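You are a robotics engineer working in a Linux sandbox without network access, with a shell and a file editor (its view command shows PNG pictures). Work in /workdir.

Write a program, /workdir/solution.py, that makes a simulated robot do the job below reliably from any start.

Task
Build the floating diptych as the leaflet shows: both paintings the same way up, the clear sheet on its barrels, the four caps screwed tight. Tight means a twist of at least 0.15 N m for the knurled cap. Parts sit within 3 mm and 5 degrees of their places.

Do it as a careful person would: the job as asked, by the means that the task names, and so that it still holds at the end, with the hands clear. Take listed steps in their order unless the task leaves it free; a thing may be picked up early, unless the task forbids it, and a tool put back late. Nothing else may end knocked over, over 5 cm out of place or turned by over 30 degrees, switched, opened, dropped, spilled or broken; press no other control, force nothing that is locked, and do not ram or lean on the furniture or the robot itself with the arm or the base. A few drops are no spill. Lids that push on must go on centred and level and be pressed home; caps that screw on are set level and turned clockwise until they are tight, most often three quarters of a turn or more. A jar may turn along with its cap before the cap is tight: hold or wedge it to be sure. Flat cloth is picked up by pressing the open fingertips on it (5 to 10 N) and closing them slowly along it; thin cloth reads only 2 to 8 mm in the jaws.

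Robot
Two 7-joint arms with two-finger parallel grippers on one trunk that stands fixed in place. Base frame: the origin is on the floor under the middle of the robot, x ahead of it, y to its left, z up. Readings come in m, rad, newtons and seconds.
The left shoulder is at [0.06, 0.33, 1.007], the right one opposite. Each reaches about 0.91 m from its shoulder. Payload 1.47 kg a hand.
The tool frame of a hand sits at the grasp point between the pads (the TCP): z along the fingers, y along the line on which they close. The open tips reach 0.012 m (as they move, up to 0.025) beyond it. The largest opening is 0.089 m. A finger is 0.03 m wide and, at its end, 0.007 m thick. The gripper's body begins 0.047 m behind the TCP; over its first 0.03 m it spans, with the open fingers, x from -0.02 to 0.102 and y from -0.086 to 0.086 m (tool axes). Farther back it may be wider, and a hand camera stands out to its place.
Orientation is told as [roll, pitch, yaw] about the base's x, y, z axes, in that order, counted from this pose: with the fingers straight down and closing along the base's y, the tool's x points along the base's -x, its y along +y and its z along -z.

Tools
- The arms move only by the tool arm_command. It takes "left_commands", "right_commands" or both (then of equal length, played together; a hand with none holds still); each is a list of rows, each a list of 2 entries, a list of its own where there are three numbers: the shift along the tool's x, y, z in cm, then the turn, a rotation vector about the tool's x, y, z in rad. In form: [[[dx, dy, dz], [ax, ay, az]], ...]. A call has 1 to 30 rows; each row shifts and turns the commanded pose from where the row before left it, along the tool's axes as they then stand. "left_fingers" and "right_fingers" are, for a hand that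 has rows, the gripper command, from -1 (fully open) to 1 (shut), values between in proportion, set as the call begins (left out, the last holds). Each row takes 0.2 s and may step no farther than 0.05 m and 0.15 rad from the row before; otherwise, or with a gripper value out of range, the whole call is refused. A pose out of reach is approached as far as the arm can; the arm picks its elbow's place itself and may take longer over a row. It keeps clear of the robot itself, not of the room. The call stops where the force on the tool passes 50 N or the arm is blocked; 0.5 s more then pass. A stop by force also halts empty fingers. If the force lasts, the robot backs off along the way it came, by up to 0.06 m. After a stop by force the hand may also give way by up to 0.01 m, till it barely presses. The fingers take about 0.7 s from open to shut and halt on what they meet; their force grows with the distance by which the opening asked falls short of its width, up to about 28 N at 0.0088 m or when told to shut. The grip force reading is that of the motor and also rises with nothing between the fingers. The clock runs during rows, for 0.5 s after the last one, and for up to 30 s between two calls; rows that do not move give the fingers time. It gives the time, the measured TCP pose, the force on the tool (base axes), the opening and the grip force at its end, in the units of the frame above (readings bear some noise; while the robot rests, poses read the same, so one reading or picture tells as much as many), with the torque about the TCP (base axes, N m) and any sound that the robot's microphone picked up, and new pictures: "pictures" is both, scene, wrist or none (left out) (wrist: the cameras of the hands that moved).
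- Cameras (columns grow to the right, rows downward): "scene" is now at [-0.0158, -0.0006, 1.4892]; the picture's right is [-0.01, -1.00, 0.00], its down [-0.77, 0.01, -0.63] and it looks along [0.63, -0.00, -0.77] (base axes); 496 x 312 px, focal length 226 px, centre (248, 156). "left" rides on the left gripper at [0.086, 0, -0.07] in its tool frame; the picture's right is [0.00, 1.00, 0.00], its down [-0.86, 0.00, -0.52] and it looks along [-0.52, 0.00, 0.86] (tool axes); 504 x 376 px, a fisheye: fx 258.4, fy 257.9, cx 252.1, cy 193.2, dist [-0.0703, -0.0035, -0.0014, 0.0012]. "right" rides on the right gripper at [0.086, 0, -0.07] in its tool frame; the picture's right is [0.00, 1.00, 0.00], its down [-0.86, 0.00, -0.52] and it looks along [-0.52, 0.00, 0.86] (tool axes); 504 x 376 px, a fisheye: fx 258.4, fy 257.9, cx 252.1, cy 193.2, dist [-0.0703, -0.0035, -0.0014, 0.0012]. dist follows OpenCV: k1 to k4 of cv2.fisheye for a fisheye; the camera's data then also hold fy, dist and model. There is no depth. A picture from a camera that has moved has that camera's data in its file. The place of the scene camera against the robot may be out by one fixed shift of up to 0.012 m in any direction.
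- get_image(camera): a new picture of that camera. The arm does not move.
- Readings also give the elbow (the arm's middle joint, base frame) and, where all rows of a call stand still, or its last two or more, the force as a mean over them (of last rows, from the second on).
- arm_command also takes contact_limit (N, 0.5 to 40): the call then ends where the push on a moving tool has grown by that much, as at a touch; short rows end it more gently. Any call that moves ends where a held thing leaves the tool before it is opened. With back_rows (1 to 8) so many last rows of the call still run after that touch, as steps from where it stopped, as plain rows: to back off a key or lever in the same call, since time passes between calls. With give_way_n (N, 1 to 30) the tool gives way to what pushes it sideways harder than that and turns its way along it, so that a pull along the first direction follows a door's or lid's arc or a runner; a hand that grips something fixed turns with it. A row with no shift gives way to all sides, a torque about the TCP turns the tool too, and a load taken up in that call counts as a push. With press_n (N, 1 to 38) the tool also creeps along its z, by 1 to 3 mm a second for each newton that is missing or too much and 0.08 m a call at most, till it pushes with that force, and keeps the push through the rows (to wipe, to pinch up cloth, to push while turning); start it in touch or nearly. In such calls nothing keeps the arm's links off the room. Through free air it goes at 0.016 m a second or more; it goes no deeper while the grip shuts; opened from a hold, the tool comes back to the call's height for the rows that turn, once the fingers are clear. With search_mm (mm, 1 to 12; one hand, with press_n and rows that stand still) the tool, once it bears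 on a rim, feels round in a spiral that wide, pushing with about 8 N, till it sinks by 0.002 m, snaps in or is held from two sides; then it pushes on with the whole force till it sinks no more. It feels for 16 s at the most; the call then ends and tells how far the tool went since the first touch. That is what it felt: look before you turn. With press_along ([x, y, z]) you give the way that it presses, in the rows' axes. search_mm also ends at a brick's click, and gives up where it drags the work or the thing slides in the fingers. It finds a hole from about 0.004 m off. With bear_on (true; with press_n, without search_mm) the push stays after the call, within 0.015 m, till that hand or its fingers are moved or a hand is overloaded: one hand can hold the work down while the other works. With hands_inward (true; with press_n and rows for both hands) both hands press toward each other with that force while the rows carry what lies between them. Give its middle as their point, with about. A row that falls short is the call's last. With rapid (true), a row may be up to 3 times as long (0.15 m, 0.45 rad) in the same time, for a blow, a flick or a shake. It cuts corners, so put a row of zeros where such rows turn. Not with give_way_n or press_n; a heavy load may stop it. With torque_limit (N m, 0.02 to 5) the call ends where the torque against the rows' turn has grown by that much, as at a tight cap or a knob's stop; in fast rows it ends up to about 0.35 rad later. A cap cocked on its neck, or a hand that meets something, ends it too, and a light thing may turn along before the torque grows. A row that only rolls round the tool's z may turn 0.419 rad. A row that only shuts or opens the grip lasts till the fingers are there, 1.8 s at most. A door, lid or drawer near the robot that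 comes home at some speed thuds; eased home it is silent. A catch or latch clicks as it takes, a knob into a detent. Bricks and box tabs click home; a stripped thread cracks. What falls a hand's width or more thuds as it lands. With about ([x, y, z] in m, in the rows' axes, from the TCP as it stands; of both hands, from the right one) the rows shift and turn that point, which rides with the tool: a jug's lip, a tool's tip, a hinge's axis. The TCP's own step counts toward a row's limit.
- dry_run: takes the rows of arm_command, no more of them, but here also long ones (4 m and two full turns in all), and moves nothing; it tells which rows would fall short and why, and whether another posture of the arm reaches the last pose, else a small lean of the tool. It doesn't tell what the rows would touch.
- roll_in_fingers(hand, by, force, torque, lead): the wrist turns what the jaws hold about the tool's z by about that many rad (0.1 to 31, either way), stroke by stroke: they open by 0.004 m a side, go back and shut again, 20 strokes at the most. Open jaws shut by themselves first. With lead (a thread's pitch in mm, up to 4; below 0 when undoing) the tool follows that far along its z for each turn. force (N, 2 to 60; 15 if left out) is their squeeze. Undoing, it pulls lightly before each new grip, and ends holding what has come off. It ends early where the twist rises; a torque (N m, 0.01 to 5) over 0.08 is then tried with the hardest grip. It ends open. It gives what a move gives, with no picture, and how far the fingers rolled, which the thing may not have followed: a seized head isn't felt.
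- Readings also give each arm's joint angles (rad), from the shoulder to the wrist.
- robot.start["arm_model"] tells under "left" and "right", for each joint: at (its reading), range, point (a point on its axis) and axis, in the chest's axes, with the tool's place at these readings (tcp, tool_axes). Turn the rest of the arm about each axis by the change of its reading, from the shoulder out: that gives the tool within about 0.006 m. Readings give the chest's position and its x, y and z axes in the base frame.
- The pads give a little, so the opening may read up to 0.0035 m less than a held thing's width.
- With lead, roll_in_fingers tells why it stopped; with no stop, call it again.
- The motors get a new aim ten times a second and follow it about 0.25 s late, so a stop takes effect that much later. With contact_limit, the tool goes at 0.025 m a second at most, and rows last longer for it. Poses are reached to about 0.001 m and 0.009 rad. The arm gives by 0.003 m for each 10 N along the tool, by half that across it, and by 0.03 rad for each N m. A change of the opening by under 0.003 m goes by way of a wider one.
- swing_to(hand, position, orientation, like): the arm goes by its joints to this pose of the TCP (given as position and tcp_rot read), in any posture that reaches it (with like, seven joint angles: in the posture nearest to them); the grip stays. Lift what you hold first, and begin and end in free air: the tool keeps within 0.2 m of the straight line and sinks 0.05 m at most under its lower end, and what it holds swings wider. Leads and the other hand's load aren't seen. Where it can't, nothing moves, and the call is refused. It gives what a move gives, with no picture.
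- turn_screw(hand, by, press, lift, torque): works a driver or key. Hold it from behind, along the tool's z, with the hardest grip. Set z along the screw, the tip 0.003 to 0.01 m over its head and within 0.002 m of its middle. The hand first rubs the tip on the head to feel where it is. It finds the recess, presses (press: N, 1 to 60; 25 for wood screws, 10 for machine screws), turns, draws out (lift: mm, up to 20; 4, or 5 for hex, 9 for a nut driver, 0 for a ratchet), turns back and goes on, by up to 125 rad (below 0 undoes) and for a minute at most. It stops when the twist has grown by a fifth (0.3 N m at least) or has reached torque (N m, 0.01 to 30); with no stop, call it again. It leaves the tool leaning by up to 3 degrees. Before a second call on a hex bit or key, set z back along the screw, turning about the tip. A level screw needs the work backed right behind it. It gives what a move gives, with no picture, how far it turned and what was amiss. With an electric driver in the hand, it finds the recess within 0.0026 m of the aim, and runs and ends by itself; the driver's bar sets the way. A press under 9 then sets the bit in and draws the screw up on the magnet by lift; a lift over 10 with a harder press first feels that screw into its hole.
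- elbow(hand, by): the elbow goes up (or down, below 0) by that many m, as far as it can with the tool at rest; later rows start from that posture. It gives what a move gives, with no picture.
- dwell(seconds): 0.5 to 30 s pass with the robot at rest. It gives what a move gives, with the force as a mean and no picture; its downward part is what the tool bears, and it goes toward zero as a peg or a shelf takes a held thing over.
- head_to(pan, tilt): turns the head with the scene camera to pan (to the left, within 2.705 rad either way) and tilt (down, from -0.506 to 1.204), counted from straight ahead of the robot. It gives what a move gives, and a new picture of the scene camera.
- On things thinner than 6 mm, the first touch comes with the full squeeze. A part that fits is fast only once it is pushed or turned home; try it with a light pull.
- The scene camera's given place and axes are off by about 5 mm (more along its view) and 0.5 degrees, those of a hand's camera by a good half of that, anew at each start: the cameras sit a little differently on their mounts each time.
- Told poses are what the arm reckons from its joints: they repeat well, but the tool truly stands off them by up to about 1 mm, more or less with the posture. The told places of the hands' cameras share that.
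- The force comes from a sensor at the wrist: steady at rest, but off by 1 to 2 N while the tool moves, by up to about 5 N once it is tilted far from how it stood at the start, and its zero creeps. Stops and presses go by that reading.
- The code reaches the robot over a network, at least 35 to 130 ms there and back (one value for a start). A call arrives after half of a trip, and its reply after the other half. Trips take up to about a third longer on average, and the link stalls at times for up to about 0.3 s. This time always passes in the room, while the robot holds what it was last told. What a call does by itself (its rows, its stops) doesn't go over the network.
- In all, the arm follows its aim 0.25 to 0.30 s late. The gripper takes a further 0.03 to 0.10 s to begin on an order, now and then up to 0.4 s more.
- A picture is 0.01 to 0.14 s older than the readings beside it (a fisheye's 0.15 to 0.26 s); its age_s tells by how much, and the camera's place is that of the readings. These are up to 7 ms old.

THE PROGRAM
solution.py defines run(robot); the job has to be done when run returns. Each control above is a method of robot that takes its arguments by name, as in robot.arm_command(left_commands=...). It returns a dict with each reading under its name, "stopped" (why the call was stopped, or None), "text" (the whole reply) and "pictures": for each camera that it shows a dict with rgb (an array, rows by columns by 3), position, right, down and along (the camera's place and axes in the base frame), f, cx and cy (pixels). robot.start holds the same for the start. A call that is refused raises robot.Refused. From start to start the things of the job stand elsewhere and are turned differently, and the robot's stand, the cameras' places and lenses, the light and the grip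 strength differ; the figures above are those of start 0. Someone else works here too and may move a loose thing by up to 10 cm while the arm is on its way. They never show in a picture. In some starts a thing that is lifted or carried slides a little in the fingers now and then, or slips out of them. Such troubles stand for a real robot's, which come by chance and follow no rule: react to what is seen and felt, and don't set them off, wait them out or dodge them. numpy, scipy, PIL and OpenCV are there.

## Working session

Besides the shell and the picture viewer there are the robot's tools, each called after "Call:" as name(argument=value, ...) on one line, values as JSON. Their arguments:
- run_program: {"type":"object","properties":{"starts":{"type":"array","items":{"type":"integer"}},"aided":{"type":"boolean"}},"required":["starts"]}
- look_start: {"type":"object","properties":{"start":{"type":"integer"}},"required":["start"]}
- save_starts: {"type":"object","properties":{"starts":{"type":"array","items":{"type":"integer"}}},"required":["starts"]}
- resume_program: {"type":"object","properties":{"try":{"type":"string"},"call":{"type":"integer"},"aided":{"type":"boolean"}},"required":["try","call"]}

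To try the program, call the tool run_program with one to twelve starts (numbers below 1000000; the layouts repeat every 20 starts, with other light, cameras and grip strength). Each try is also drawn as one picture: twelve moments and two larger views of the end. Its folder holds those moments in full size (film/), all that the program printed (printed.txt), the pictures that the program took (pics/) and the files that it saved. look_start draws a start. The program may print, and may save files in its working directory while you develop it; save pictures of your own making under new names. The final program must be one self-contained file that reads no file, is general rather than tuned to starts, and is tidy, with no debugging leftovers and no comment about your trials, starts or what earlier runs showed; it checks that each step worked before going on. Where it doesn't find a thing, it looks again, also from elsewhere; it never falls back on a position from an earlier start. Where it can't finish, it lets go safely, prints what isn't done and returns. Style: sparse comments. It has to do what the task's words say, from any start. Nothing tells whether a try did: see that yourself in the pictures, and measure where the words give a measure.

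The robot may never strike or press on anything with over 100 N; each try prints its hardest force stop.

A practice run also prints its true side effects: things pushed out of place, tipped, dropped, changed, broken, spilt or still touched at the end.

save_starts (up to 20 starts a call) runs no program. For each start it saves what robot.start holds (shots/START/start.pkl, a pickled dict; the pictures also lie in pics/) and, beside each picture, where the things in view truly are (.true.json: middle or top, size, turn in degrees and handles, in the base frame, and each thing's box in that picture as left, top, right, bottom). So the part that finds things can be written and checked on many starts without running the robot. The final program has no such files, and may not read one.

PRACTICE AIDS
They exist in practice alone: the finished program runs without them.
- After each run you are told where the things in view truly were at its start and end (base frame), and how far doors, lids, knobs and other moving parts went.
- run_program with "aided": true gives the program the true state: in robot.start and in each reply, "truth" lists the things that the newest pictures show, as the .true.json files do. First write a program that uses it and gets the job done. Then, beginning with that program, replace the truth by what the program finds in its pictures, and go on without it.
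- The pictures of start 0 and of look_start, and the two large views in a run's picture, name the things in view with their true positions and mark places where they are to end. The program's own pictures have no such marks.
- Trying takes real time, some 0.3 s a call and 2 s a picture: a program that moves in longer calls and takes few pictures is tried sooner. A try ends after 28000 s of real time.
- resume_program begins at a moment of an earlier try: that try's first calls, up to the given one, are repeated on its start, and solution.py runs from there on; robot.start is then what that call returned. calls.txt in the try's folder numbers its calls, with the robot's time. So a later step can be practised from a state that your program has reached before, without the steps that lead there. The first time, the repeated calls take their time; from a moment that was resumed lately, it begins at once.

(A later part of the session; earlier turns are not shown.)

```bash
cd /workdir && cat src/30_shapes.py src/40_scene.py
```

```text
# ---------------------------------------------------------------- the things' outlines

def plaque_skyline(eye):
    """The bevelled edges that face away from the camera; the origin is the middle of the top face."""
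    return [line(n * (d - BEVEL) if d - eye @ n > eye[2] else n * d - EZ * BEVEL, t, length - 0.003, n, WARM, 0.005)
            for n, d, t, length in sides(PLAQUE) if eye @ n < d]


def plaque_outline(eye):
    return plaque_skyline(eye) + [line(n * d - (n + EZ) * BEVEL / 2, t, length - 0.003, n, LIGHT + WARM, 0.008)
                                  for n, d, t, length in sides(PLAQUE) if eye @ n >= d]


def empty_plaque_outline(eye):
    return plaque_outline(eye) + [line(EY * y + n * d, t, length - 0.004, n, LIGHT, 0.008)
                                  for y in POCKET_Y.values() for n, d, t, length in sides(POCKET)]


def board_outline(eye):
    return [line(n * d, t, length - 0.01, n, -WARM, 0.012) for n, d, t, length in sides(BOARD)]


def leaflet_outline(eye, share=1.0):
    """The leaflet's origin is the middle of its foot; it leans back along x."""
    up = np.array([math.sin(LEAFLET_LEAN), 0, math.cos(LEAFLET_LEAN)])
    half = share * LEAFLET_HEIGHT / up[2] / 2
    return [line(0.001 * EZ, EY, LEAFLET_HALF_WIDTH, -up, LIGHT, 0.012),
            *(line(s * LEAFLET_HALF_WIDTH * EY + half * up, up, half, s * EY, LIGHT, 0.008) for s in (-1, 1))]


def sheet_outline(eye):
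    """The foot of each side that faces the camera, else its top edge."""
    half = SHEET + SHEET_RIM
    return [line(n * d + EZ * half[2] * np.sign(d - eye @ n), t, length - 0.003, n, GREEN, 0.005)
            for n, d, t, length in sides(half)]


def stud_outline(eye):
    return turned_outline(eye, [(STUD_R, -STUD_HEIGHT / 2), (STUD_R, STUD_HEIGHT / 2)], LIGHT, 36)


def painting_outline(eye):
    """Both edges of the white border, but not the outer one above a side that faces the camera."""
    return [line(EZ * CANVAS[2] + n * (d - inset), t, length - 0.004, way * n, LIGHT, 0.004)
            for n, d, t, length in sides(CANVAS) for inset, way in ((0, 1), (BORDER, -1))
            if inset or eye @ n < d + 0.03 * eye[2]]


def barrel_rim(_):
    return [ring(EZ * BARREL_H / 2, BARREL_R, LIGHT, 24)]


def barrel_outline(eye):
    return barrel_rim(eye) + [ring(EZ * BARREL_H / 2, BARREL_BORE, LIGHT, 16, dark_inside=True)]


def on_side(samples):
    """Swaps x and z in an outline."""
    return np.concatenate([samples[:, :3, ::-1], samples[:, 3:]], 1)


def lying_barrel_outline(eye):
    """The bright side of a barrel whose axis lies along x, and its bore if that faces the camera."""
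    half, tint = BARREL_H / 2, LIGHT + WARM
    angle = math.atan2(eye[2], eye[1]) + math.acos(BARREL_R / norm(eye[1:])) * np.array([-1, *np.linspace(-0.6, 0.6, 7), 1])
    out = np.stack([0 * angle, np.cos(angle), np.sin(angle)], 1)
    parts = [line(BARREL_R * n, EX, half - 0.002, n, tint, 0.003) for n in out[[0, -1]]]
    parts += [edge(BARREL_R * out[1:-1] + s * half * EX, np.cross(EX, out[1:-1]), s * EX, tint) for s in (-1, 1)]
    if abs(eye[0]) - half > 0.4 * norm(eye):
        parts.append(on_side(ring(EZ * half * np.sign(eye[0]), BARREL_BORE, LIGHT, 6, dark_inside=True)))
    return parts


def cap_outline(eye):
    half = CAP_H / 2
    profile = [(CAP_R - 0.001, -half), (CAP_R, 0.001 - half), (CAP_R, half - 0.001), (CAP_R - 0.001, half)]
    return turned_outline(eye, profile, GOLD, 40)


def wheel_outline(eye):
    """A cap on its side, with its closed face toward x."""
    return [on_side(samples) for samples in cap_outline(eye[::-1])]


@dataclass(frozen=True, eq=False)
class Kind:
    """A kind of loose part: its shape, how it is searched for and how it is gripped."""
    name: str
    outline: Callable
    half: np.ndarray
    round: bool
    face: float
    turns: list
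    step: float
    least_score: float
    least_share: float
    tilts: tuple = ()
    tip_height: float = 0.003

    @property
    def width(self):
        return 2 * self.half[1]

    def extent(self, axes, direction):
        """How far the part reaches from its centre in this direction."""
        d = np.abs(direction @ axes)
        return float(np.hypot(*d[:2]) * self.half[0] + d[2] * self.half[2] if self.round else d @ self.half)


PAINTING = Kind("painting", painting_outline, CANVAS, False, face=CANVAS[2], turns=yaws(0, 22, PI / 45), step=0.0015,
                least_score=0.19, least_share=0.8, tilts=(0.1, 0.19, 0.28), tip_height=0.006)
BARREL = Kind("barrel", barrel_outline, np.array([BARREL_R, BARREL_R, BARREL_H / 2]), True, face=BARREL_H / 2,
              turns=[np.eye(3)], step=0.0012, least_score=0.45, least_share=0.75)
LYING = Kind("barrel", lying_barrel_outline, np.array([BARREL_H / 2, BARREL_R, BARREL_R]), False, face=0.0,
             turns=yaws(0, 6, PI / 13), step=0.0015, least_score=0.5, least_share=0.6)
CAP = Kind("cap", cap_outline, np.array([CAP_R, CAP_R, CAP_H / 2]), True, face=0.0, turns=[np.eye(3)], step=0.0015,
           least_score=0.6, least_share=0.5, tilts=(0.58,))
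WHEEL = Kind("cap", wheel_outline, np.array([CAP_H / 2, CAP_R, CAP_R]), False, face=0.0, turns=LYING.turns, step=0.0015,
             least_score=0.5, least_share=0.5)
FLIPPED = replace(CAP)
UPENDED = {LYING: BARREL, FLIPPED: WHEEL, WHEEL: CAP}


@dataclass(eq=False)
class Part:
    kind: Kind
    pose: Pose
    name: str
    score: float = 1.0

    def leans(self):
        return self.kind.round and self.pose.tilt > 0.07

    def is_ready(self):
        """Whether the part can go to its seat as it lies."""
        return not self.leans() and self.kind not in UPENDED

    def rank(self):
        return self.score + 0.35 * (self.kind is PAINTING) + 0.15 * (self.kind is CAP) - 0.1 * (self.kind is WHEEL)

    def solid(self):
        return solid(self.pose, self.kind.half, self.kind.round)

    def hull(self, margin=0.0):
        return self.pose.at(corners(self.kind.half + margin))


def has_its_colour(view, kind, pose):
    """Parts on their sides have like outlines, but only the caps are of brass."""
    colours, _ = view.sample(view.project(pose.p + np.r_[corners(0.003), corners(0.006)])[None])
    red, _, blue = np.log(colours[0].T + 3)
    return kind not in (LYING, WHEEL) or (np.percentile(red - blue, 80) > 0.35) == (kind is WHEEL)


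def face_shades(view, face):
    """The brightness in the middle of a cap's face and around that."""
    circles = np.stack([ring(0 * EZ, r, LIGHT, 12)[:, 0] for r in (0.0005, 0.0015, 0.003, 0.005, 0.007, 0.0085)])
    shades = np.log(view.sample(view.project(face.at(circles)))[0] @ LIGHT + 10)
    return shades[:3], shades[3:]


def read_cap(view, merit, kind, found):
    """Tells a cap's closed face, which is plain, from its threaded one, and amends a reading by that."""
    if kind is CAP:
        middle, around = face_shades(view, found.pose @ Pose.flat(EZ * CAP_H / 2))
        if middle.min() < np.percentile(around, 25) - 0.3 and found.pose.tilt < 0.07:
            return merit, FLIPPED, found
        return merit + 0.15 * (np.std([middle, around]) < 0.1), CAP, found
    side = unit(found.pose.local(view.eye.p))[0]
    if kind is WHEEL and abs(side) > 0.3:
        middle, around = face_shades(view, found.pose @ Pose(np.sign(side) * EX * CAP_H / 2, rot(EY * PI / 2)))
        if (middle.max() > np.median(around) + 0.4) == (side > 0):
            found.pose = found.pose @ Pose.flat([0, 0, 0], PI)
    return merit, kind, found


def read_painting(view, part):
    """Names a painting by the hues of its ends and turns its x to the sky; false if they are alike."""
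    patch = np.array([[x, y, CANVAS[2]] for x in (0.028, 0.033, 0.038) for y in np.linspace(-0.02, 0.02, 7)])
    hues = []
    for end in (1, -1):
        colours, _ = view.sample(view.project(part.pose.at(patch * [end, 1, 1]))[None])
        red, green, blue = np.log(np.median(colours[0], 0) + 3)
        hues.append(np.array([red - green, blue - green]))
    match = {"summer": (hues[0] - hues[1]) @ [0.0, 1.0], "evening": (hues[0] - hues[1]) @ [0.95, -0.3]}
    part.name = max(match, key=lambda name: abs(match[name]))
    if match[part.name] < 0:
        part.pose = part.pose @ Pose.flat([0, 0, 0], PI)
    log("read", part.name, {k: round(float(v), 2) for k, v in match.items()})
    return abs(match[part.name]) > 0.25


# ---------------------------------------------------------------- what lies where

class Scene:
    """The board, plaque, leaflet and sheet, the loose parts and the parts built in so far."""

    def __init__(self):
        self.board = self.plaque = self.leaflet = self.sheet = self.stand = None
        self.sheet_on = False
        self.sightings = []
        self.refuted = []
        self.seats = []

    @property
    def loose(self):
        """The likeliest sightings, as many of each name as are still to be built in."""
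        ranked = sorted(self.sightings, key=Part.rank, reverse=True)
        return [part for name, count in KIT.items() for part in
                [p for p in ranked if p.name == name][:count - sum(seat.name == name for seat in self.seats)]]

    @property
    def table(self):
        return self.board.p[2] - 2 * BOARD[2]

    @property
    def cruise(self):
        return self.board.p[2] + CRUISE

    def carry_height(self, points):
        """Loads go low, so that they can't fall far, except near the plaque and the sheet's stand."""
        beside = [norm(np.maximum(np.abs(pose.local(points)) - PLAQUE, 0)[:, :2]) for pose in (self.plaque, self.stand)]
        return self.board.p[2] + np.interp(np.minimum(*beside), [0.05, 0.11], [CRUISE, CARRY])

    def built(self):
        return [Part(part.kind, self.plaque @ part.pose, part.name) for part in self.seats]

    def ledges(self):
        """The raised surfaces, from low to high, as (top face, half size, height of the step)."""
        tops = [(self.plaque, PLAQUE)]
        if self.sheet_on:
            tops = [(self.plaque.moved(EZ * (SHEET_HEIGHT + SHEET[2])), SHEET)]
        ledges = [(self.board, BOARD, 2 * BOARD[2])] + [(top, half, top.p[2] - self.board.p[2]) for top, half in tops]
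        return ledges + [(part.pose.moved(EZ * CANVAS[2]), CANVAS, 2 * (CANVAS[2] - POCKET[2]))
                         for part in self.built() if part.kind is PAINTING and not self.sheet_on]

    def height(self, point):
        tops = [top.p[2] for top, half, _ in self.ledges() if (np.abs(top.local(point)) < half)[:2].all()]
        return max(tops, default=self.table)

    def may_lie_at(self, point):
        x, y, _ = self.board.local(point)
        on_stand = (np.abs(self.stand.local(point)) < SHEET - 0.015)[:2].all()
        return -BOARD[0] - 0.06 < x < BOARD[0] + 0.28 and abs(y) < BOARD[1] + 0.25 and not on_stand

    def leaflet_hull(self):
        back = LEAFLET_HEIGHT * math.tan(LEAFLET_LEAN)
        return self.leaflet.at([[x, s * (LEAFLET_HALF_WIDTH + 0.003), z] for s in (-1, 1)
                                for x, z in ((-0.003, 0), (back, LEAFLET_HEIGHT), (LEAFLET_DEPTH, 0))])

    def from_leaflet(self, points):
        half = np.array([LEAFLET_DEPTH / 2, LEAFLET_HALF_WIDTH, LEAFLET_HEIGHT / 2])
        block = solid(self.leaflet @ Pose.flat(half * [1, 0, 1]), half)(points)
        face = self.leaflet.local(points) @ [-math.cos(LEAFLET_LEAN), 0, math.sin(LEAFLET_LEAN)]
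        return np.maximum(block, face) - 0.005

    def room(self, points, but=None):
        """The least distance from these points to anything that stands on the table."""
        points = points.reshape(-1, 3)
        least = self.from_leaflet(points).min()
        low = points[points[:, 2] < self.cruise + 0.02]
        if len(low):
            solids = [part.solid() for part in self.loose + self.built() if part is not but]
            solids += [solid(self.plaque.moved(-EZ * 0.013), PLAQUE)]
            solids += [solid(self.plaque @ Pose.flat(stud), np.array([0.003, 0.003, STUD_HEIGHT]), True) for stud in STUDS]
            solids += [solid(self.stand.moved(-EZ * 0.023), SHEET + EZ * 0.023)]
            least = min(least, *(distance(low).min() for distance in solids))
        return least

    def headroom(self, points):
        """The least height of these points over the surface below them."""
        floor = np.full(len(points), self.table)
        for top, half, _ in self.ledges():
            floor[(np.abs(top.local(points)) < half + 0.002)[:, :2].all(1)] = top.p[2]
        return (points[:, 2] - floor).min()

    def level_rests(self, view, kind, seen):
        """Where a part on this line of sight would stand on each surface that can bear it."""
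        rests = []
        for level in sorted({self.table, *(top.p[2] for top, _, _ in self.ledges())}):
            p = view.slide(seen.at(EZ * kind.face), level + kind.half[2] + kind.face) - EZ * kind.face
            rest = Pose(p, seen.levelled().R)
            footprint = rest.at(corners(kind.half - 0.004))
            if any(abs(self.height(p + nudge) - level) < 1e-4 for nudge in corners(0.004)) \
                    and max(map(self.height, footprint)) < level + 1e-4:
                rests.append(rest)
        return rests

    def tipped_rests(self, view, kind, seen):
        """How a part on this line of sight would lie if it leant on the edge of the board or plaque."""
        rests = []
        for top, half, drop in self.ledges():
            local = top.local(seen.p)[:2]
            beyond = np.abs(local) - half[:2]
            way = np.maximum(beyond, 0) if beyond.min() > 0 else beyond == beyond.max()
            outward = top.R[:, :2] @ unit(way * np.sign(local))
            extent = kind.extent(seen.R, outward)
            if -0.006 < beyond.max() < extent + 0.004:
                for tilt in kind.tilts:
                    axes = rot(np.cross(EZ, outward) * tilt) @ seen.R
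                    z = top.p[2] - drop + kind.extent(axes, EZ)
                    rests.append(Pose(view.slide(seen.at(EZ * kind.face), z + kind.face) - axes[:, 2] * kind.face, axes))
        return rests

    def spot(self, view, middle, half, on_plaque=False):
        """Notes the loose parts that the picture shows about middle, on the plaque or else beside it."""
        hulls = [self.leaflet_hull(), *(part.hull(0.002) for part in self.built() if part.kind.round)]
        level = self.height(self.plaque.p) + 0.002
        if not on_plaque:
            hulls.append(self.plaque.at(corners(PLAQUE + 0.002) - EZ * PLAQUE[2]))
            level = self.table + BOARD[2]
        view = view.without(hulls)
        for kind in (PAINTING, BARREL, LYING, CAP, WHEEL):
            centre = np.r_[middle[:2], level + kind.half[2]]
            for score, pose in search(view, kind.outline, centre, half, kind.step, kind.turns, 8, kind.least_score, kind.face):
                found = fit([view], kind.outline, pose, level_spread(0.004, 0.004, 0.1), (3, 2))
                if not (self.may_lie_at(pose.p) and found.good(0.35, 25 if kind is PAINTING else 9)):
                    continue
                pose = (self.level_rests(view, kind, found.pose) or [found.pose])[0]
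                if any(built.kind is kind and apart(built.pose.p, pose.p) < 0.02 for built in self.built()):
                    continue
                doubts = sum(old.kind.name == kind.name and apart(old.pose.p, pose.p) < 0.02 for old in self.refuted)
                part = Part(kind, pose, kind.name, (score - kind.least_score) * found.share - 0.15 * doubts)
                if read_painting(view, part) if kind is PAINTING else has_its_colour(view, kind, pose):
                    self.note(part)

    def note(self, new):
        """Of two sightings in one place, keeps the likelier."""
        def covers(a, b):
            doubtful = a.kind is PAINTING and b.kind is not PAINTING and a.score < 0.1
            return not doubtful and a.solid()(np.r_[b.pose.p[:2], a.pose.p[2]]) < 0.008

        rivals = [old for old in self.sightings if covers(old, new) or covers(new, old)]
        if all(new.rank() > old.rank() for old in rivals):
            self.sightings = [old for old in self.sightings if old not in rivals] + [new]

    def forget(self, part):
        self.sightings = [other for other in self.sightings if other is not part]

    def refute(self, part):
        """Forgets a sighting that came to nothing, and trusts later ones in its place less."""
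        self.forget(part)
        self.refuted.append(part)

    def readings(self, view, kind, guess):
        """Fits of a part near the guess, standing level or leaning on a ledge, as (merit, kind, fit)."""
        groups = [yaws(guess.yaw, 3, 0.05)] if kind is PAINTING else [[turn] for turn in kind.turns]
        least = max(0.15, kind.least_score - 0.1)
        for _, seen in itertools.chain(*(search(view, kind.outline, guess.p, 0.014, 0.001, turns, 1, least, kind.face)
                                         for turns in groups)):
            if not has_its_colour(view, kind, seen):
                continue
            level_rests, tipped_rests = self.level_rests(view, kind, seen), self.tipped_rests(view, kind, seen)
            for rest in level_rests:
                level = fit([view], kind.outline, rest, level_spread(0.003, 0.001, 0.1), (3, 2, 2))
                merit = level.share + 0.06 - 50 * abs(level.pose.p[2] - rest.p[2])
                level.pose.p = view.slide(level.pose.at(EZ * kind.face), rest.p[2] + kind.face) - EZ * kind.face
                yield merit, kind, level
            for rest in tipped_rests + [seen] * (kind is PAINTING or not (tipped_rests or level_rests)):
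                for _, pose in search(view, kind.outline, rest.p, 0.008, 0.001, [rest.R], top=kind.face):
                    tipped = fit([view], kind.outline, pose, [0.004, 0.004, 0.002, 0.1, 0.1, 0.05], (5, 4, 3, 2, 2))
                    yield tipped.share, kind, tipped

    def tumbled_painting(self, view, middle, half):
        """The best fit of a painting that may lie askew on top of other things."""
        view = view.without(part.hull(0.001) for part in self.built())
        best, floor = Fit(Pose.flat(middle), 0.0, 0, None), self.height(middle) + CANVAS[2]
        for rise, lean in itertools.product((0.0, 0.012, -0.012, 0.024), (0 * EX, EX, -EX, EY, -EY)):
            turns = [turn @ rot(0.25 * lean) for turn in PAINTING.turns]
            for _, pose in search(view, painting_outline, np.r_[middle[:2], floor + rise], half, 0.002, turns, 2, top=CANVAS[2]):
                found = fit([view], painting_outline, pose, [0.004, 0.004, 0.006, 0.15, 0.15, 0.05], (6, 5, 4, 3, 2, 2))
                best = found if found.count > best.count else best
            if best.good(0.95, 80):
                break
        log("tumbled", best.pose.p, round(best.pose.tilt, 2), round(best.share, 2), best.count)
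        return best

    def examine(self, view, part):
        """Measures a part from close by; tells whether it is still there."""
        view = view.without([self.leaflet_hull(), *(built.hull() for built in self.built() if built.kind.round)])
        kinds = {"barrel": (BARREL, LYING, CAP, WHEEL), "cap": (CAP, WHEEL)}.get(part.name, [PAINTING])
        tries = [read_cap(view, *entry) for kind in kinds for entry in self.readings(view, kind, part.pose)]
        log("examine", part.name, [(kind_name(k), round(float(m), 2), round(f.pose.tilt, 2), round(f.share, 2), f.count) for m, k, f in tries])
        if part.kind is PAINTING and not any(found.good(0.9) for _, _, found in tries):
            found = self.tumbled_painting(view, part.pose.p, 0.04)
            tries.append((found.share - 0.05, PAINTING, found))
        tries = [entry for entry in tries if entry[2].good(entry[1].least_share)]
        if tries:
            _, part.kind, best = max(tries, key=lambda entry: entry[0])
            part.pose, part.name, part.score = best.pose, part.kind.name, 1.0
            log("  is", part.name, part.pose.p, round(part.pose.yaw, 2), round(part.pose.tilt, 2))
            if part.kind is not PAINTING or read_painting(view, part):
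                return True
        self.refute(part)
        return False

    def track_plaque(self, view, hidden=()):
        """Measures the plaque anew, by the sheet once that is on; gives how far it moved, or None if unseen."""
        view = view.without([*hidden, *(part.hull() for part in self.loose + self.built() if part.kind is not PAINTING)])
        outline, rise, blur = (sheet_outline, SHEET_HEIGHT, 0.25) if self.sheet_on else (plaque_outline, 0.0, 1e-3)
        before = self.plaque.moved(EZ * rise)
        found = fit([view], outline, before, level_spread(0.0015, 1e-5, 0.015), (5, 3, 2), blur=blur)
        if not found.good(0.65, 20):
            for _, pose in search(view, outline, before.p, 0.13, 0.002, yaws(before.yaw, 16, 0.035), least=0.3):
                found = fit([view], outline, pose, level_spread(0.004, 1e-5, 0.04), (6, 3, 2), blur=blur)
        log("plaque", (found.pose.p - before.p) * 1000, round(found.pose.yaw, 4), round(found.share, 2), found.count)
        if not found.good(0.65, 20):
            return None
        self.plaque = found.pose.moved(-EZ * rise)
        return max(apart(found.pose.at(stud), before.at(stud)) for stud in STUDS)
```

```bash
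cd /workdir && cat src/50_arm.py && sed -n 1,230p src/60_job.py
```

```text
# ---------------------------------------------------------------- the arms

WRIST_LENGTH, WRIST_OFFSET, ARM_SPAN = 0.247, 0.076, 0.636
TWIST_LIMIT = 2.7
ROW_SHIFT, ROW_TURN, ROWS = 0.045, 0.14, 30
TOUCHED = "as much as was asked"


def divide(between, start, goal, shift=ROW_SHIFT):
    """Poses from between(share) that lie no more than a row apart."""
    count = max(1, math.ceil(max(norm(goal.p - start.p) / shift, start.angle_to(goal) / ROW_TURN)))
    while True:
        poses = [between(k / count) for k in range(1, count)] + [goal]
        if all(a.angle_to(b) < ROW_TURN * 1.05 for a, b in zip([start] + poses, poses)):
            return poses
        count += 1 + count // 8


def rows(poses):
    steps = [a.inverse() @ b for a, b in zip(poses, poses[1:])]
    return [[(step.p * 100).tolist(), rotvec(step.R).tolist()] for step in steps]


def play(paths, opening=None, rest=0, **options):
    """Moves the arms along their paths together; gives why they stopped short, if they did."""
    length = max(map(len, paths.values())) + rest
    paths = {arm: [arm.pose, *path] for arm, path in paths.items()}
    paths = {arm: (path + path[-1:] * length)[:length + 1] for arm, path in paths.items()}
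    for first in range(0, length, ROWS):
        orders = {arm.side + "_commands": rows(path[first:first + ROWS + 1]) for arm, path in paths.items()}
        if opening is not None:
            orders.update({arm.side + "_fingers": 1 - 2 * opening / FULL_OPENING for arm in paths})
        reply = next(iter(paths)).robot.arm_command(**orders, **options)
        for arm in paths:
            arm.read(reply)
        log.move(paths, first, options, reply)
        if reply["stopped"]:
            return reply["stopped"]
    return None


def move(goals, shift=ROW_SHIFT, **options):
    """Straight moves of one hand or of both in step."""
    count = max(len(divide(functools.partial(arm.pose.toward, goal), arm.pose, goal, shift)) for arm, goal in goals.items())
    return play({arm: [arm.pose.toward(goal, (k + 1) / count) for k in range(count)] for arm, goal in goals.items()}, **options)


def lower(goals, top, force=4.0):
    """Takes the hands to top above their goals, then down until they touch; gives where each ends from its goal."""
    heights = [top, *np.linspace(top, 0, math.ceil(top / 0.004) + 1)]
    stopped = play({arm: [goal.moved(EZ * z) for z in heights] for arm, goal in goals.items()}, contact_limit=force)
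    if stopped and TOUCHED not in stopped:
        raise Mishap(stopped)
    return np.array([arm.pose.p - goal.p for arm, goal in goals.items()])


def feel_for_hole(goals, rim, through, force=4.0, probes=24):
    """Lowers a load that may be held up at rim over its goal, until it gets below through.

    After each miss the hands aim where the hole is then likeliest to be.
    """
    steps = np.arange(-16, 17) * 0.00025
    places = np.stack(np.broadcast_arrays(steps[:, None], steps, 0.0), -1)
    chance = (1 + (norm(places) / 0.0018) ** 2) ** -2.5
    for _ in range(probes):
        aim = places[np.unravel_index(gaussian_filter(chance, 2).argmax(), chance.shape)] - EZ * 0.003
        landed = aim + lower({arm: goal.moved(aim) for arm, goal in goals.items()}, rim + 0.006, force)
        log("probe", aim[:2] * 1000, landed * 1000)
        if landed[:, 2].max() < through:
            return True
        chance *= 1 - 0.9 * np.exp(-(norm(places - landed.mean(0) * [1, 1, 0]) / 0.0009) ** 4)
    return False


class Arm:
    def __init__(self, robot, side, scene):
        self.robot, self.side, self.scene = robot, side, scene
        self.sign = 1 if side == "left" else -1
        self.shoulder = np.add(robot.start["chest position"], robot.start["arm_model"][side]["point"][1])
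        self.home = Pose(self.shoulder + [0.24, self.sign * 0.2, 0.02], tool_axes(0.0))
        self.mount = np.zeros(6)
        self.load = np.zeros((0, 3))
        self.read(robot.start)

    def read(self, reply):
        axes = Rotation.from_euler("xyz", reply[self.side + "_tcp_rot"]).as_matrix() @ tool_axes(PI)
        self.pose = Pose(np.array(reply[self.side + "_position"], float), axes)
        self.width = reply[self.side + "_width"]
        self.swivel = reply[self.side + "_joint angles"][2]
        self.force = np.array(reply[self.side + "_force"], float)

    @property
    def stride(self):
        return 0.028 if len(self.load) else ROW_SHIFT

    def look(self):
        reply = self.robot.get_image(camera=self.side)
        log.picture(self, reply)
        return View(reply["pictures"][self.side], self.mount, self.pose, self.width)

    def move(self, goal, **options):
        return move({self: goal}, **options)

    def set_fingers(self, opening):
        return play({self: []}, opening, rest=4)

    def swing_home(self):
        """Brings the arm into the posture that all later moves keep: elbow up, camera outward."""
        like = [-self.sign * self.azimuth(self.home), -0.3, 0, 2.1, 0, 1.3, 0]
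        orientation = Rotation.from_matrix(self.home.R @ tool_axes(PI).T).as_euler("xyz")
        self.read(self.robot.swing_to(hand=self.side, position=self.home.p.tolist(), orientation=orientation.tolist(), like=like))

    def go_home(self):
        if not self.is_at(self.home, 0.02):
            self.travel(self.home)
        if abs(self.swivel) > 0.3:
            self.swing_home()

    def azimuth(self, pose):
        return heading(pose.p - WRIST_LENGTH * pose.R[:, 2] - self.shoulder)

    def posture(self, pose):
        """The tool's lean from straight down, and its twist from facing away from the shoulder."""
        lean = turn_between(-EZ, pose.R[:, 2])
        return lean, wrap(heading(rot(-lean) @ pose.R[:, 0]) - self.azimuth(pose))

    def posed(self, p, lean, twist):
        azimuth = self.azimuth(Pose(p, rot(lean) @ tool_axes(0.0)))
        return Pose(p, rot(lean) @ tool_axes(azimuth + twist))

    def wrist_joint(self, pose):
        outward = self.posed(pose.p, self.posture(pose)[0], 0.0).R[:, 0]
        return pose.p - WRIST_LENGTH * pose.R[:, 2] - WRIST_OFFSET * outward

    def reaches(self, pose, slack=0.0):
        wrist = pose.p - WRIST_LENGTH * pose.R[:, 2]
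        return (norm(self.wrist_joint(pose) - self.shoulder) < ARM_SPAN + slack
                and apart(wrist, self.shoulder) > 0.16 - 2 * slack
                and abs(self.posture(pose)[1]) < TWIST_LIMIT + 20 * slack)

    def leaning(self, pose, about):
        """The pose, turned about a point by the least lean that brings it within reach."""
        axis = np.cross(unit((pose.p - self.shoulder) * [1, 1, 0]), EZ)
        for angle in sorted(np.arange(-0.4, 0.9, 0.08), key=abs):
            leant = Pose(about + rot(axis * angle) @ (pose.p - about), rot(axis * angle) @ pose.R)
            if self.reaches(leant):
                return leant
        raise Mishap("a viewpoint is out of reach")

    def points(self, pose, *widths):
        joint = self.wrist_joint(pose) + 0.055 * np.r_[np.eye(3), -np.eye(3), unit(corners(1))]
        return np.r_[pose.at(np.r_[hand_points(*(round(w, 3) for w in widths or [self.width])), self.load]), joint]

    def load_hulls(self):
        return [self.pose.at(self.load)] if len(self.load) else []

    def raised(self, pose, *widths):
        """The pose straight above at which hand and load pass over everything but the leaflet."""
        points = self.points(pose, *widths)
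        needed = self.scene.carry_height(points) if len(self.load) else self.scene.cruise
        return pose.moved(EZ * max(0.0, (needed - points[:, 2]).max()))

    def arc(self, start, goal):
        (lean_a, twist_a), (lean_b, twist_b) = self.posture(start), self.posture(goal)
        return divide(lambda s: self.posed(start.p + s * (goal.p - start.p), lean_a + s * (lean_b - lean_a),
                                           twist_a + s * (twist_b - twist_a)), start, goal, self.stride)

    def route(self, goal, widths):
        """A way at cruising height to the goal, with detours if the leaflet or the shoulder is in between."""
        start, sink = self.raised(self.pose, *widths), EZ * (0.1 if len(self.load) else 0.0)

        def gap(pose):
            return self.scene.from_leaflet(self.points(pose, *widths)).min()

        needed = min(0.02, gap(start) - 0.002, gap(goal) - 0.002)
        aside = [np.zeros(3)] + [self.scene.leaflet.R @ way * length for length in (0.07, 0.15) for way in
                                 (-EX, self.sign * EY, unit(self.sign * EY - EX), EX)]
        for first, last in sorted(itertools.product(aside, aside), key=lambda pair: norm(np.array(pair)).sum()):
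            stops = [self.pose, start, start.moved(first), goal.moved(last), goal]
            path = [self.raised(pose.moved(-sink), *widths) if leg else pose
                    for leg, (a, b) in enumerate(zip(stops, stops[1:]))
                    if norm(a.p - b.p) + a.angle_to(b) > 1e-6 for pose in self.arc(a, b)]
            if all(self.reaches(pose, 0.01) and gap(pose) >= min(needed, gap(self.pose)) for pose in path):
                return path[:-1] + [goal]
        raise Mishap("there is no clear way for the hand")

    def travel(self, goal, opening=None):
        """Goes over the table to the goal, or to cruising height above it, and comes to rest."""
        widths = (self.width, opening or self.width)
        goal = self.raised(goal, *widths)
        path = self.route(goal, widths)
        path = [pose for a, b in zip([self.pose] + path, path)
                for pose in divide(functools.partial(a.toward, b), a, b, min(0.049, 1.2 * self.stride))]
        stopped = play({self: path}, opening, rest=2)
        if not stopped and not self.is_at(goal, 0.003):
            stopped = self.move(goal, rest=3)
        if stopped or not self.is_at(goal, 0.01):
            raise Mishap(stopped or "the hand fell short")

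    def is_at(self, pose, within):
        return norm(self.pose.p - pose.p) < within and self.pose.angle_to(pose) < 7 * within

    def lower(self, goal, top, force=4.0):
        """Comes straight down on the goal from top above it; gives how far short it stopped."""
        if not self.is_at(goal.moved(EZ * top), 0.008):
            self.move(goal.moved(EZ * top), shift=0.02)
        return lower({self: goal}, top, force)[0, 2]

    def let_go(self, opening):
        self.set_fingers(opening)
        self.load = np.zeros((0, 3))
        self.move(self.raised(self.pose), rest=2)


# ---------------------------------------------------------------- the job

@dataclass
class Grip:
    """A way to take a part; tool is the tool's pose in the part's frame."""
    cost: float
    tool: Pose
    pitch: float
    width: float
    opening: float
    upends: bool


@dataclass
class Plan:
    cost: float
    arm: Arm
    grip: Grip
    tool: Pose
    direct: bool


@dataclass
class Hold:
    """A part in a hand; offset is the part's pose in the tool's frame."""
    arm: Arm
    part: Part
    grip: Grip
    offset: Pose

    @property
    def pose(self):
        return self.arm.pose @ self.offset

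    @property
    def axes(self):
        """Along the pads, across them and up."""
        across = self.arm.pose.R[:, 1]
        along = unit(np.cross(across, EZ))
        return np.stack([along, across, np.cross(along, across)], 1)

    def is_empty(self):
        return self.arm.width < self.grip.width - 0.0026

    def is_firm(self):
        return abs(self.arm.width - self.grip.width) < 0.0026

    def set_pose(self, pose):
        self.offset = self.arm.pose.inverse() @ pose
        self.arm.load = self.offset.at(corners(self.part.kind.half))

    def tool_for(self, pose):
        return pose @ self.offset.inverse()


def crowding(gap, wanted=0.012):
    return 60 * max(0.0, wanted - gap) + 4 * (gap < 0.003)


@functools.lru_cache(maxsize=None)
def grips(kind, leans):
    """The ways to take a part, cheapest first.

    To upend a part, the camera's side is lowered and the fingers keep off the end that becomes its foot.
    """
    on_its_side, found = kind in (LYING, WHEEL), []
    sectors = 4 if on_its_side else 24 if kind.round and not leans else 2
    for facing, pitch, lift, shift in itertools.product(
            np.arange(sectors) * 2 * PI / sectors, (0.0, 0.15, -0.15, 0.3, -0.3, 0.45, 0.6, 0.75),
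            (0.0, 0.003, 0.006, 0.009), (0.0, 0.008, -0.008)):
        axes = tool_axes(facing, pitch)
        upends = kind in UPENDED and pitch <= 0 and not shift and (kind.round or abs(axes[1, 1]) > 0.5)
        if upends:
            along = kind.half[0] - 0.0165 - 0.006 * pitch
            cost = 3 * abs(pitch + 0.15) + 2 * (kind is WHEEL and facing > 0)
        else:
            along = np.clip(-0.025 * pitch, -0.007, 0.007) + shift
            cost = 2.5 * pitch ** 2 + 80 * abs(shift) + 3 * (kind in UPENDED)
        height = kind.tip_height + lift - kind.half[2] + 0.015 * abs(math.sin(pitch)) + along * math.sin(pitch)
        if height < (-0.001 if on_its_side else kind.half[2] - 0.004) and (upends or abs(along) < 0.0085):
            width = 2 * kind.extent(np.eye(3), axes[:, 1])
            tool = Pose(EZ * height - axes @ [along, 0, fingertip(width)], axes)
            found += [Grip(cost + 120 * lift + extra, tool, pitch, width, width + slack, upends)
                      for slack, extra in ((0.017, 0.0), (0.008, 1.0))]
    return sorted(found, key=lambda grip: grip.cost)


class Job:
    def __init__(self, robot):
        self.robot = robot
        self.scene = Scene()
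        self.arms = self.left, self.right = Arm(robot, "left", self.scene), Arm(robot, "right", self.scene)
        self.hold = None
        self.lost = None
        self.sheet_grip = None
        self.surveys = 0
        self.random = np.random.default_rng(0)

    def attempt(self, what, step, *arguments, tries=4):
        for _ in range(tries):
            try:
                log("==", what)
                return step(*arguments)
            except (Mishap, self.robot.Refused) as mishap:
                log("MISHAP", what, mishap)
                reason = mishap
                self.free_hands()
        raise Stuck(f"{what}: {reason}")

    def use(self, arm):
        """Takes the other hand out of the way, and sets this arm's elbow right if it has wandered."""
        (self.left if arm is self.right else self.right).go_home()
        if abs(arm.swivel) > 0.7 and not self.hold:
            arm.go_home()
        return arm

    def free_hands(self):
        """Sets down what a hand still holds, and lifts the hands."""
        if self.sheet_grip:
            self.return_sheet()
        hold = self.hold
        if hold and not hold.is_empty():
            try:
                self.put_aside()
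            except (Mishap, self.robot.Refused):
                hold.arm.move(hold.arm.pose.moved(-EZ * 0.09), contact_limit=4)
        if self.hold:
            hold.part.pose = hold.pose
            self.hold, self.lost = None, (hold.arm, hold.part)
            hold.arm.let_go(hold.grip.opening)
        for arm in self.arms:
            arm.load = np.zeros((0, 3))
            if self.scene.board is not None and norm(arm.raised(arm.pose).p - arm.pose.p) > 0.002:
                arm.move(arm.raised(arm.pose))

    # -------- getting bearings

    def overview(self):
        """Finds the large things roughly with the head camera."""
        scene = self.scene
        for pan, tilt in ((0.0, 0.9), (0.25, 0.8), (-0.25, 1.0), (0.0, 0.7)):
            view = View(self.robot.head_to(pan=pan, tilt=tilt)["pictures"]["scene"])
            middle = np.array([0.55, 0.0, TABLE_GUESS + 2 * (BOARD[2] + PLAQUE[2])])
            plaque = search(view, empty_plaque_outline, middle, (0.3, 0.45), 0.004, yaws(0, 6, 0.08), least=0.5)
            if not plaque:
                continue
            scene.plaque = fit([view], empty_plaque_outline, plaque[0][1], level_spread(0.01, 1e-5, 0.1), (3, 2)).pose
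            base = scene.plaque.p - EZ * 2 * PLAQUE[2]
            board = search(view, board_outline, base, 0.15, 0.005, yaws(0, 10, 0.02), least=0.3)
            leaflet = search(view, functools.partial(leaflet_outline, share=0.3), base + [0.22, 0, -2 * BOARD[2]],
                             (0.17, 0.3), 0.005, yaws(0, 9, 0.05), least=0.45)
            sheets = search(view.without([scene.plaque.at(corners(PLAQUE + 0.01))]), sheet_outline, base + EZ * 0.047,
                            (0.15, 0.45), 0.004, yaws(0, 5, 0.08), count=3, least=0.08)
            log("overview", plaque[0][0], [s for s, _ in board], [s for s, _ in leaflet], [(round(s, 2), p.p) for s, p in sheets])
            if board and leaflet and sheets:
                scene.board = board[0][1]
                scene.leaflet = fit([view], leaflet_outline, leaflet[0][1], level_spread(0.01, 1e-5, 0.05), (4, 3, 2)).pose
                return [scene.plaque.inverse() @ pose for _, pose in sheets]
        raise Stuck("the plaque, the board, the leaflet or the sheet is not to be seen")

    def view_of(self, arm, target, facing, height, pitch=0.0, opening=FULL_OPENING):
        """A picture with the target in its middle and the fingertips about height over it."""
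        axes = tool_axes(facing, pitch)
        pose = arm.leaning(Pose(target + axes @ [0.5 * height - 0.02, 0, -height], axes), target)
        for _ in range(15):
            if self.scene.from_leaflet(arm.points(pose, opening or arm.width)).min() > 0.03:
                break
            pose = pose.moved(-self.scene.leaflet.R[:, 0] * 0.015)
        self.use(arm).travel(pose, opening)
        return arm.look()

    def calibrate(self, arm):
        """Feels the plaque's height, then fits its pose and the camera's mount to pictures from several sides."""
        scene, views = self.scene, []
        outward = heading(scene.plaque.p - arm.shoulder)
        for twist, height, aside in ((0, 0.2, 0), (-1.9, 0.11, 0), (0, 0.075, -0.05), (1.9, 0.11, 0), (0, 0.075, 0.05)):
            views.append(self.view_of(arm, scene.plaque.at(EY * aside * arm.sign), outward - arm.sign * twist, height))
            if len(views) == 1:
                found = search(views[0], empty_plaque_outline, scene.plaque.p, 0.13, 0.002, yaws(scene.plaque.yaw, 10, 0.04), least=0.3)
                if not found:
                    self.overview()
                    raise Mishap("the plaque is not where it was seen")
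                shift = found[0][1].p - scene.plaque.p
                scene.plaque = found[0][1]
                if norm(shift) < 0.035:
                    scene.board, scene.leaflet = scene.board.moved(shift), scene.leaflet.moved(shift)
        rough = fit(views, plaque_skyline, scene.plaque, level_spread(0.01, 0.02, 0.05), (12, 8, 4, 2), mount=arm.mount, blur=1e-3)
        if not rough.good(0.6, 200):
            raise Mishap("the pictures of the plaque disagree")
        spot = Pose(rough.pose.at([0, arm.sign * STUDS[0][1], fingertip(0.016) - 0.016]), tool_axes(rough.pose.yaw))
        arm.travel(spot, 0.016)
        above = arm.lower(spot, 0.032, force=3) - 0.016
        arm.move(arm.raised(arm.pose))
        if abs(above) > 0.013:
            raise Mishap("the plaque was not felt where it was seen")
        found = fit(views, plaque_skyline, rough.pose.moved(EZ * above), [0.01, 0.01, 1e-4, 0.001, 0.001, 0.05],
                    (10, 4, 2, 2), mount=rough.mount, blur=1e-3)
        if not found.good(0.7, 200):
            raise Mishap("the plaque's felt height doesn't agree with its pictures")
        log("calibrate", arm.side, rough.pose.p, found.pose.p, rotvec(found.pose.R) * 1000, round(found.share, 2), found.mount * 1000)
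        rise = EZ * (found.pose.p[2] - scene.plaque.p[2])
        scene.board, scene.leaflet = scene.board.moved(rise), scene.leaflet.moved(rise)
        arm.mount, scene.plaque = found.mount, found.pose.levelled()

    def find_sheet(self, guesses):
        scene = self.scene
        for guess in guesses:
            arm = self.left if scene.plaque.local(guess.p)[1] > -0.1 else self.right
            for _ in range(2):
                view = self.view_of(arm, guess.p, guess.yaw, 0.115)
                if apart(guess.p, scene.plaque.p) > 0.2:
                    view = view.without([scene.plaque.at(corners(PLAQUE + 0.003) - EZ * PLAQUE[2])])
                for _, pose in search(view, sheet_outline, guess.p, 0.13, 0.002, yaws(guess.yaw, 10, 0.04), least=0.25):
                    found = fit([view], sheet_outline, pose, level_spread(0.005, 0.003, 0.05), (5, 3, 2))
                    log("sheet", found.pose.p, round(found.pose.yaw, 3), round(found.share, 2), found.count)
                    if found.good(0.65, 50) and apart(pose.p, guess.p) < 0.03:
                        scene.sheet, scene.stand = found.pose, scene.stand or found.pose
                        return
                    guess = pose
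        raise Mishap("the clear sheet is not to be seen")

    def survey(self):
        """Looks over the table for loose parts; later rounds look from other sides and farther."""
        scene, later = self.scene, self.surveys > 0
        self.surveys += 1
        spots = [(self.right, -0.06, 0.03), (self.right, -0.08, -0.19), (self.right, -0.07, -0.43),
                 (self.right, 0.14, -0.45), (self.right, 0.12, -0.27)]
        if self.surveys % 3 == 0:
```

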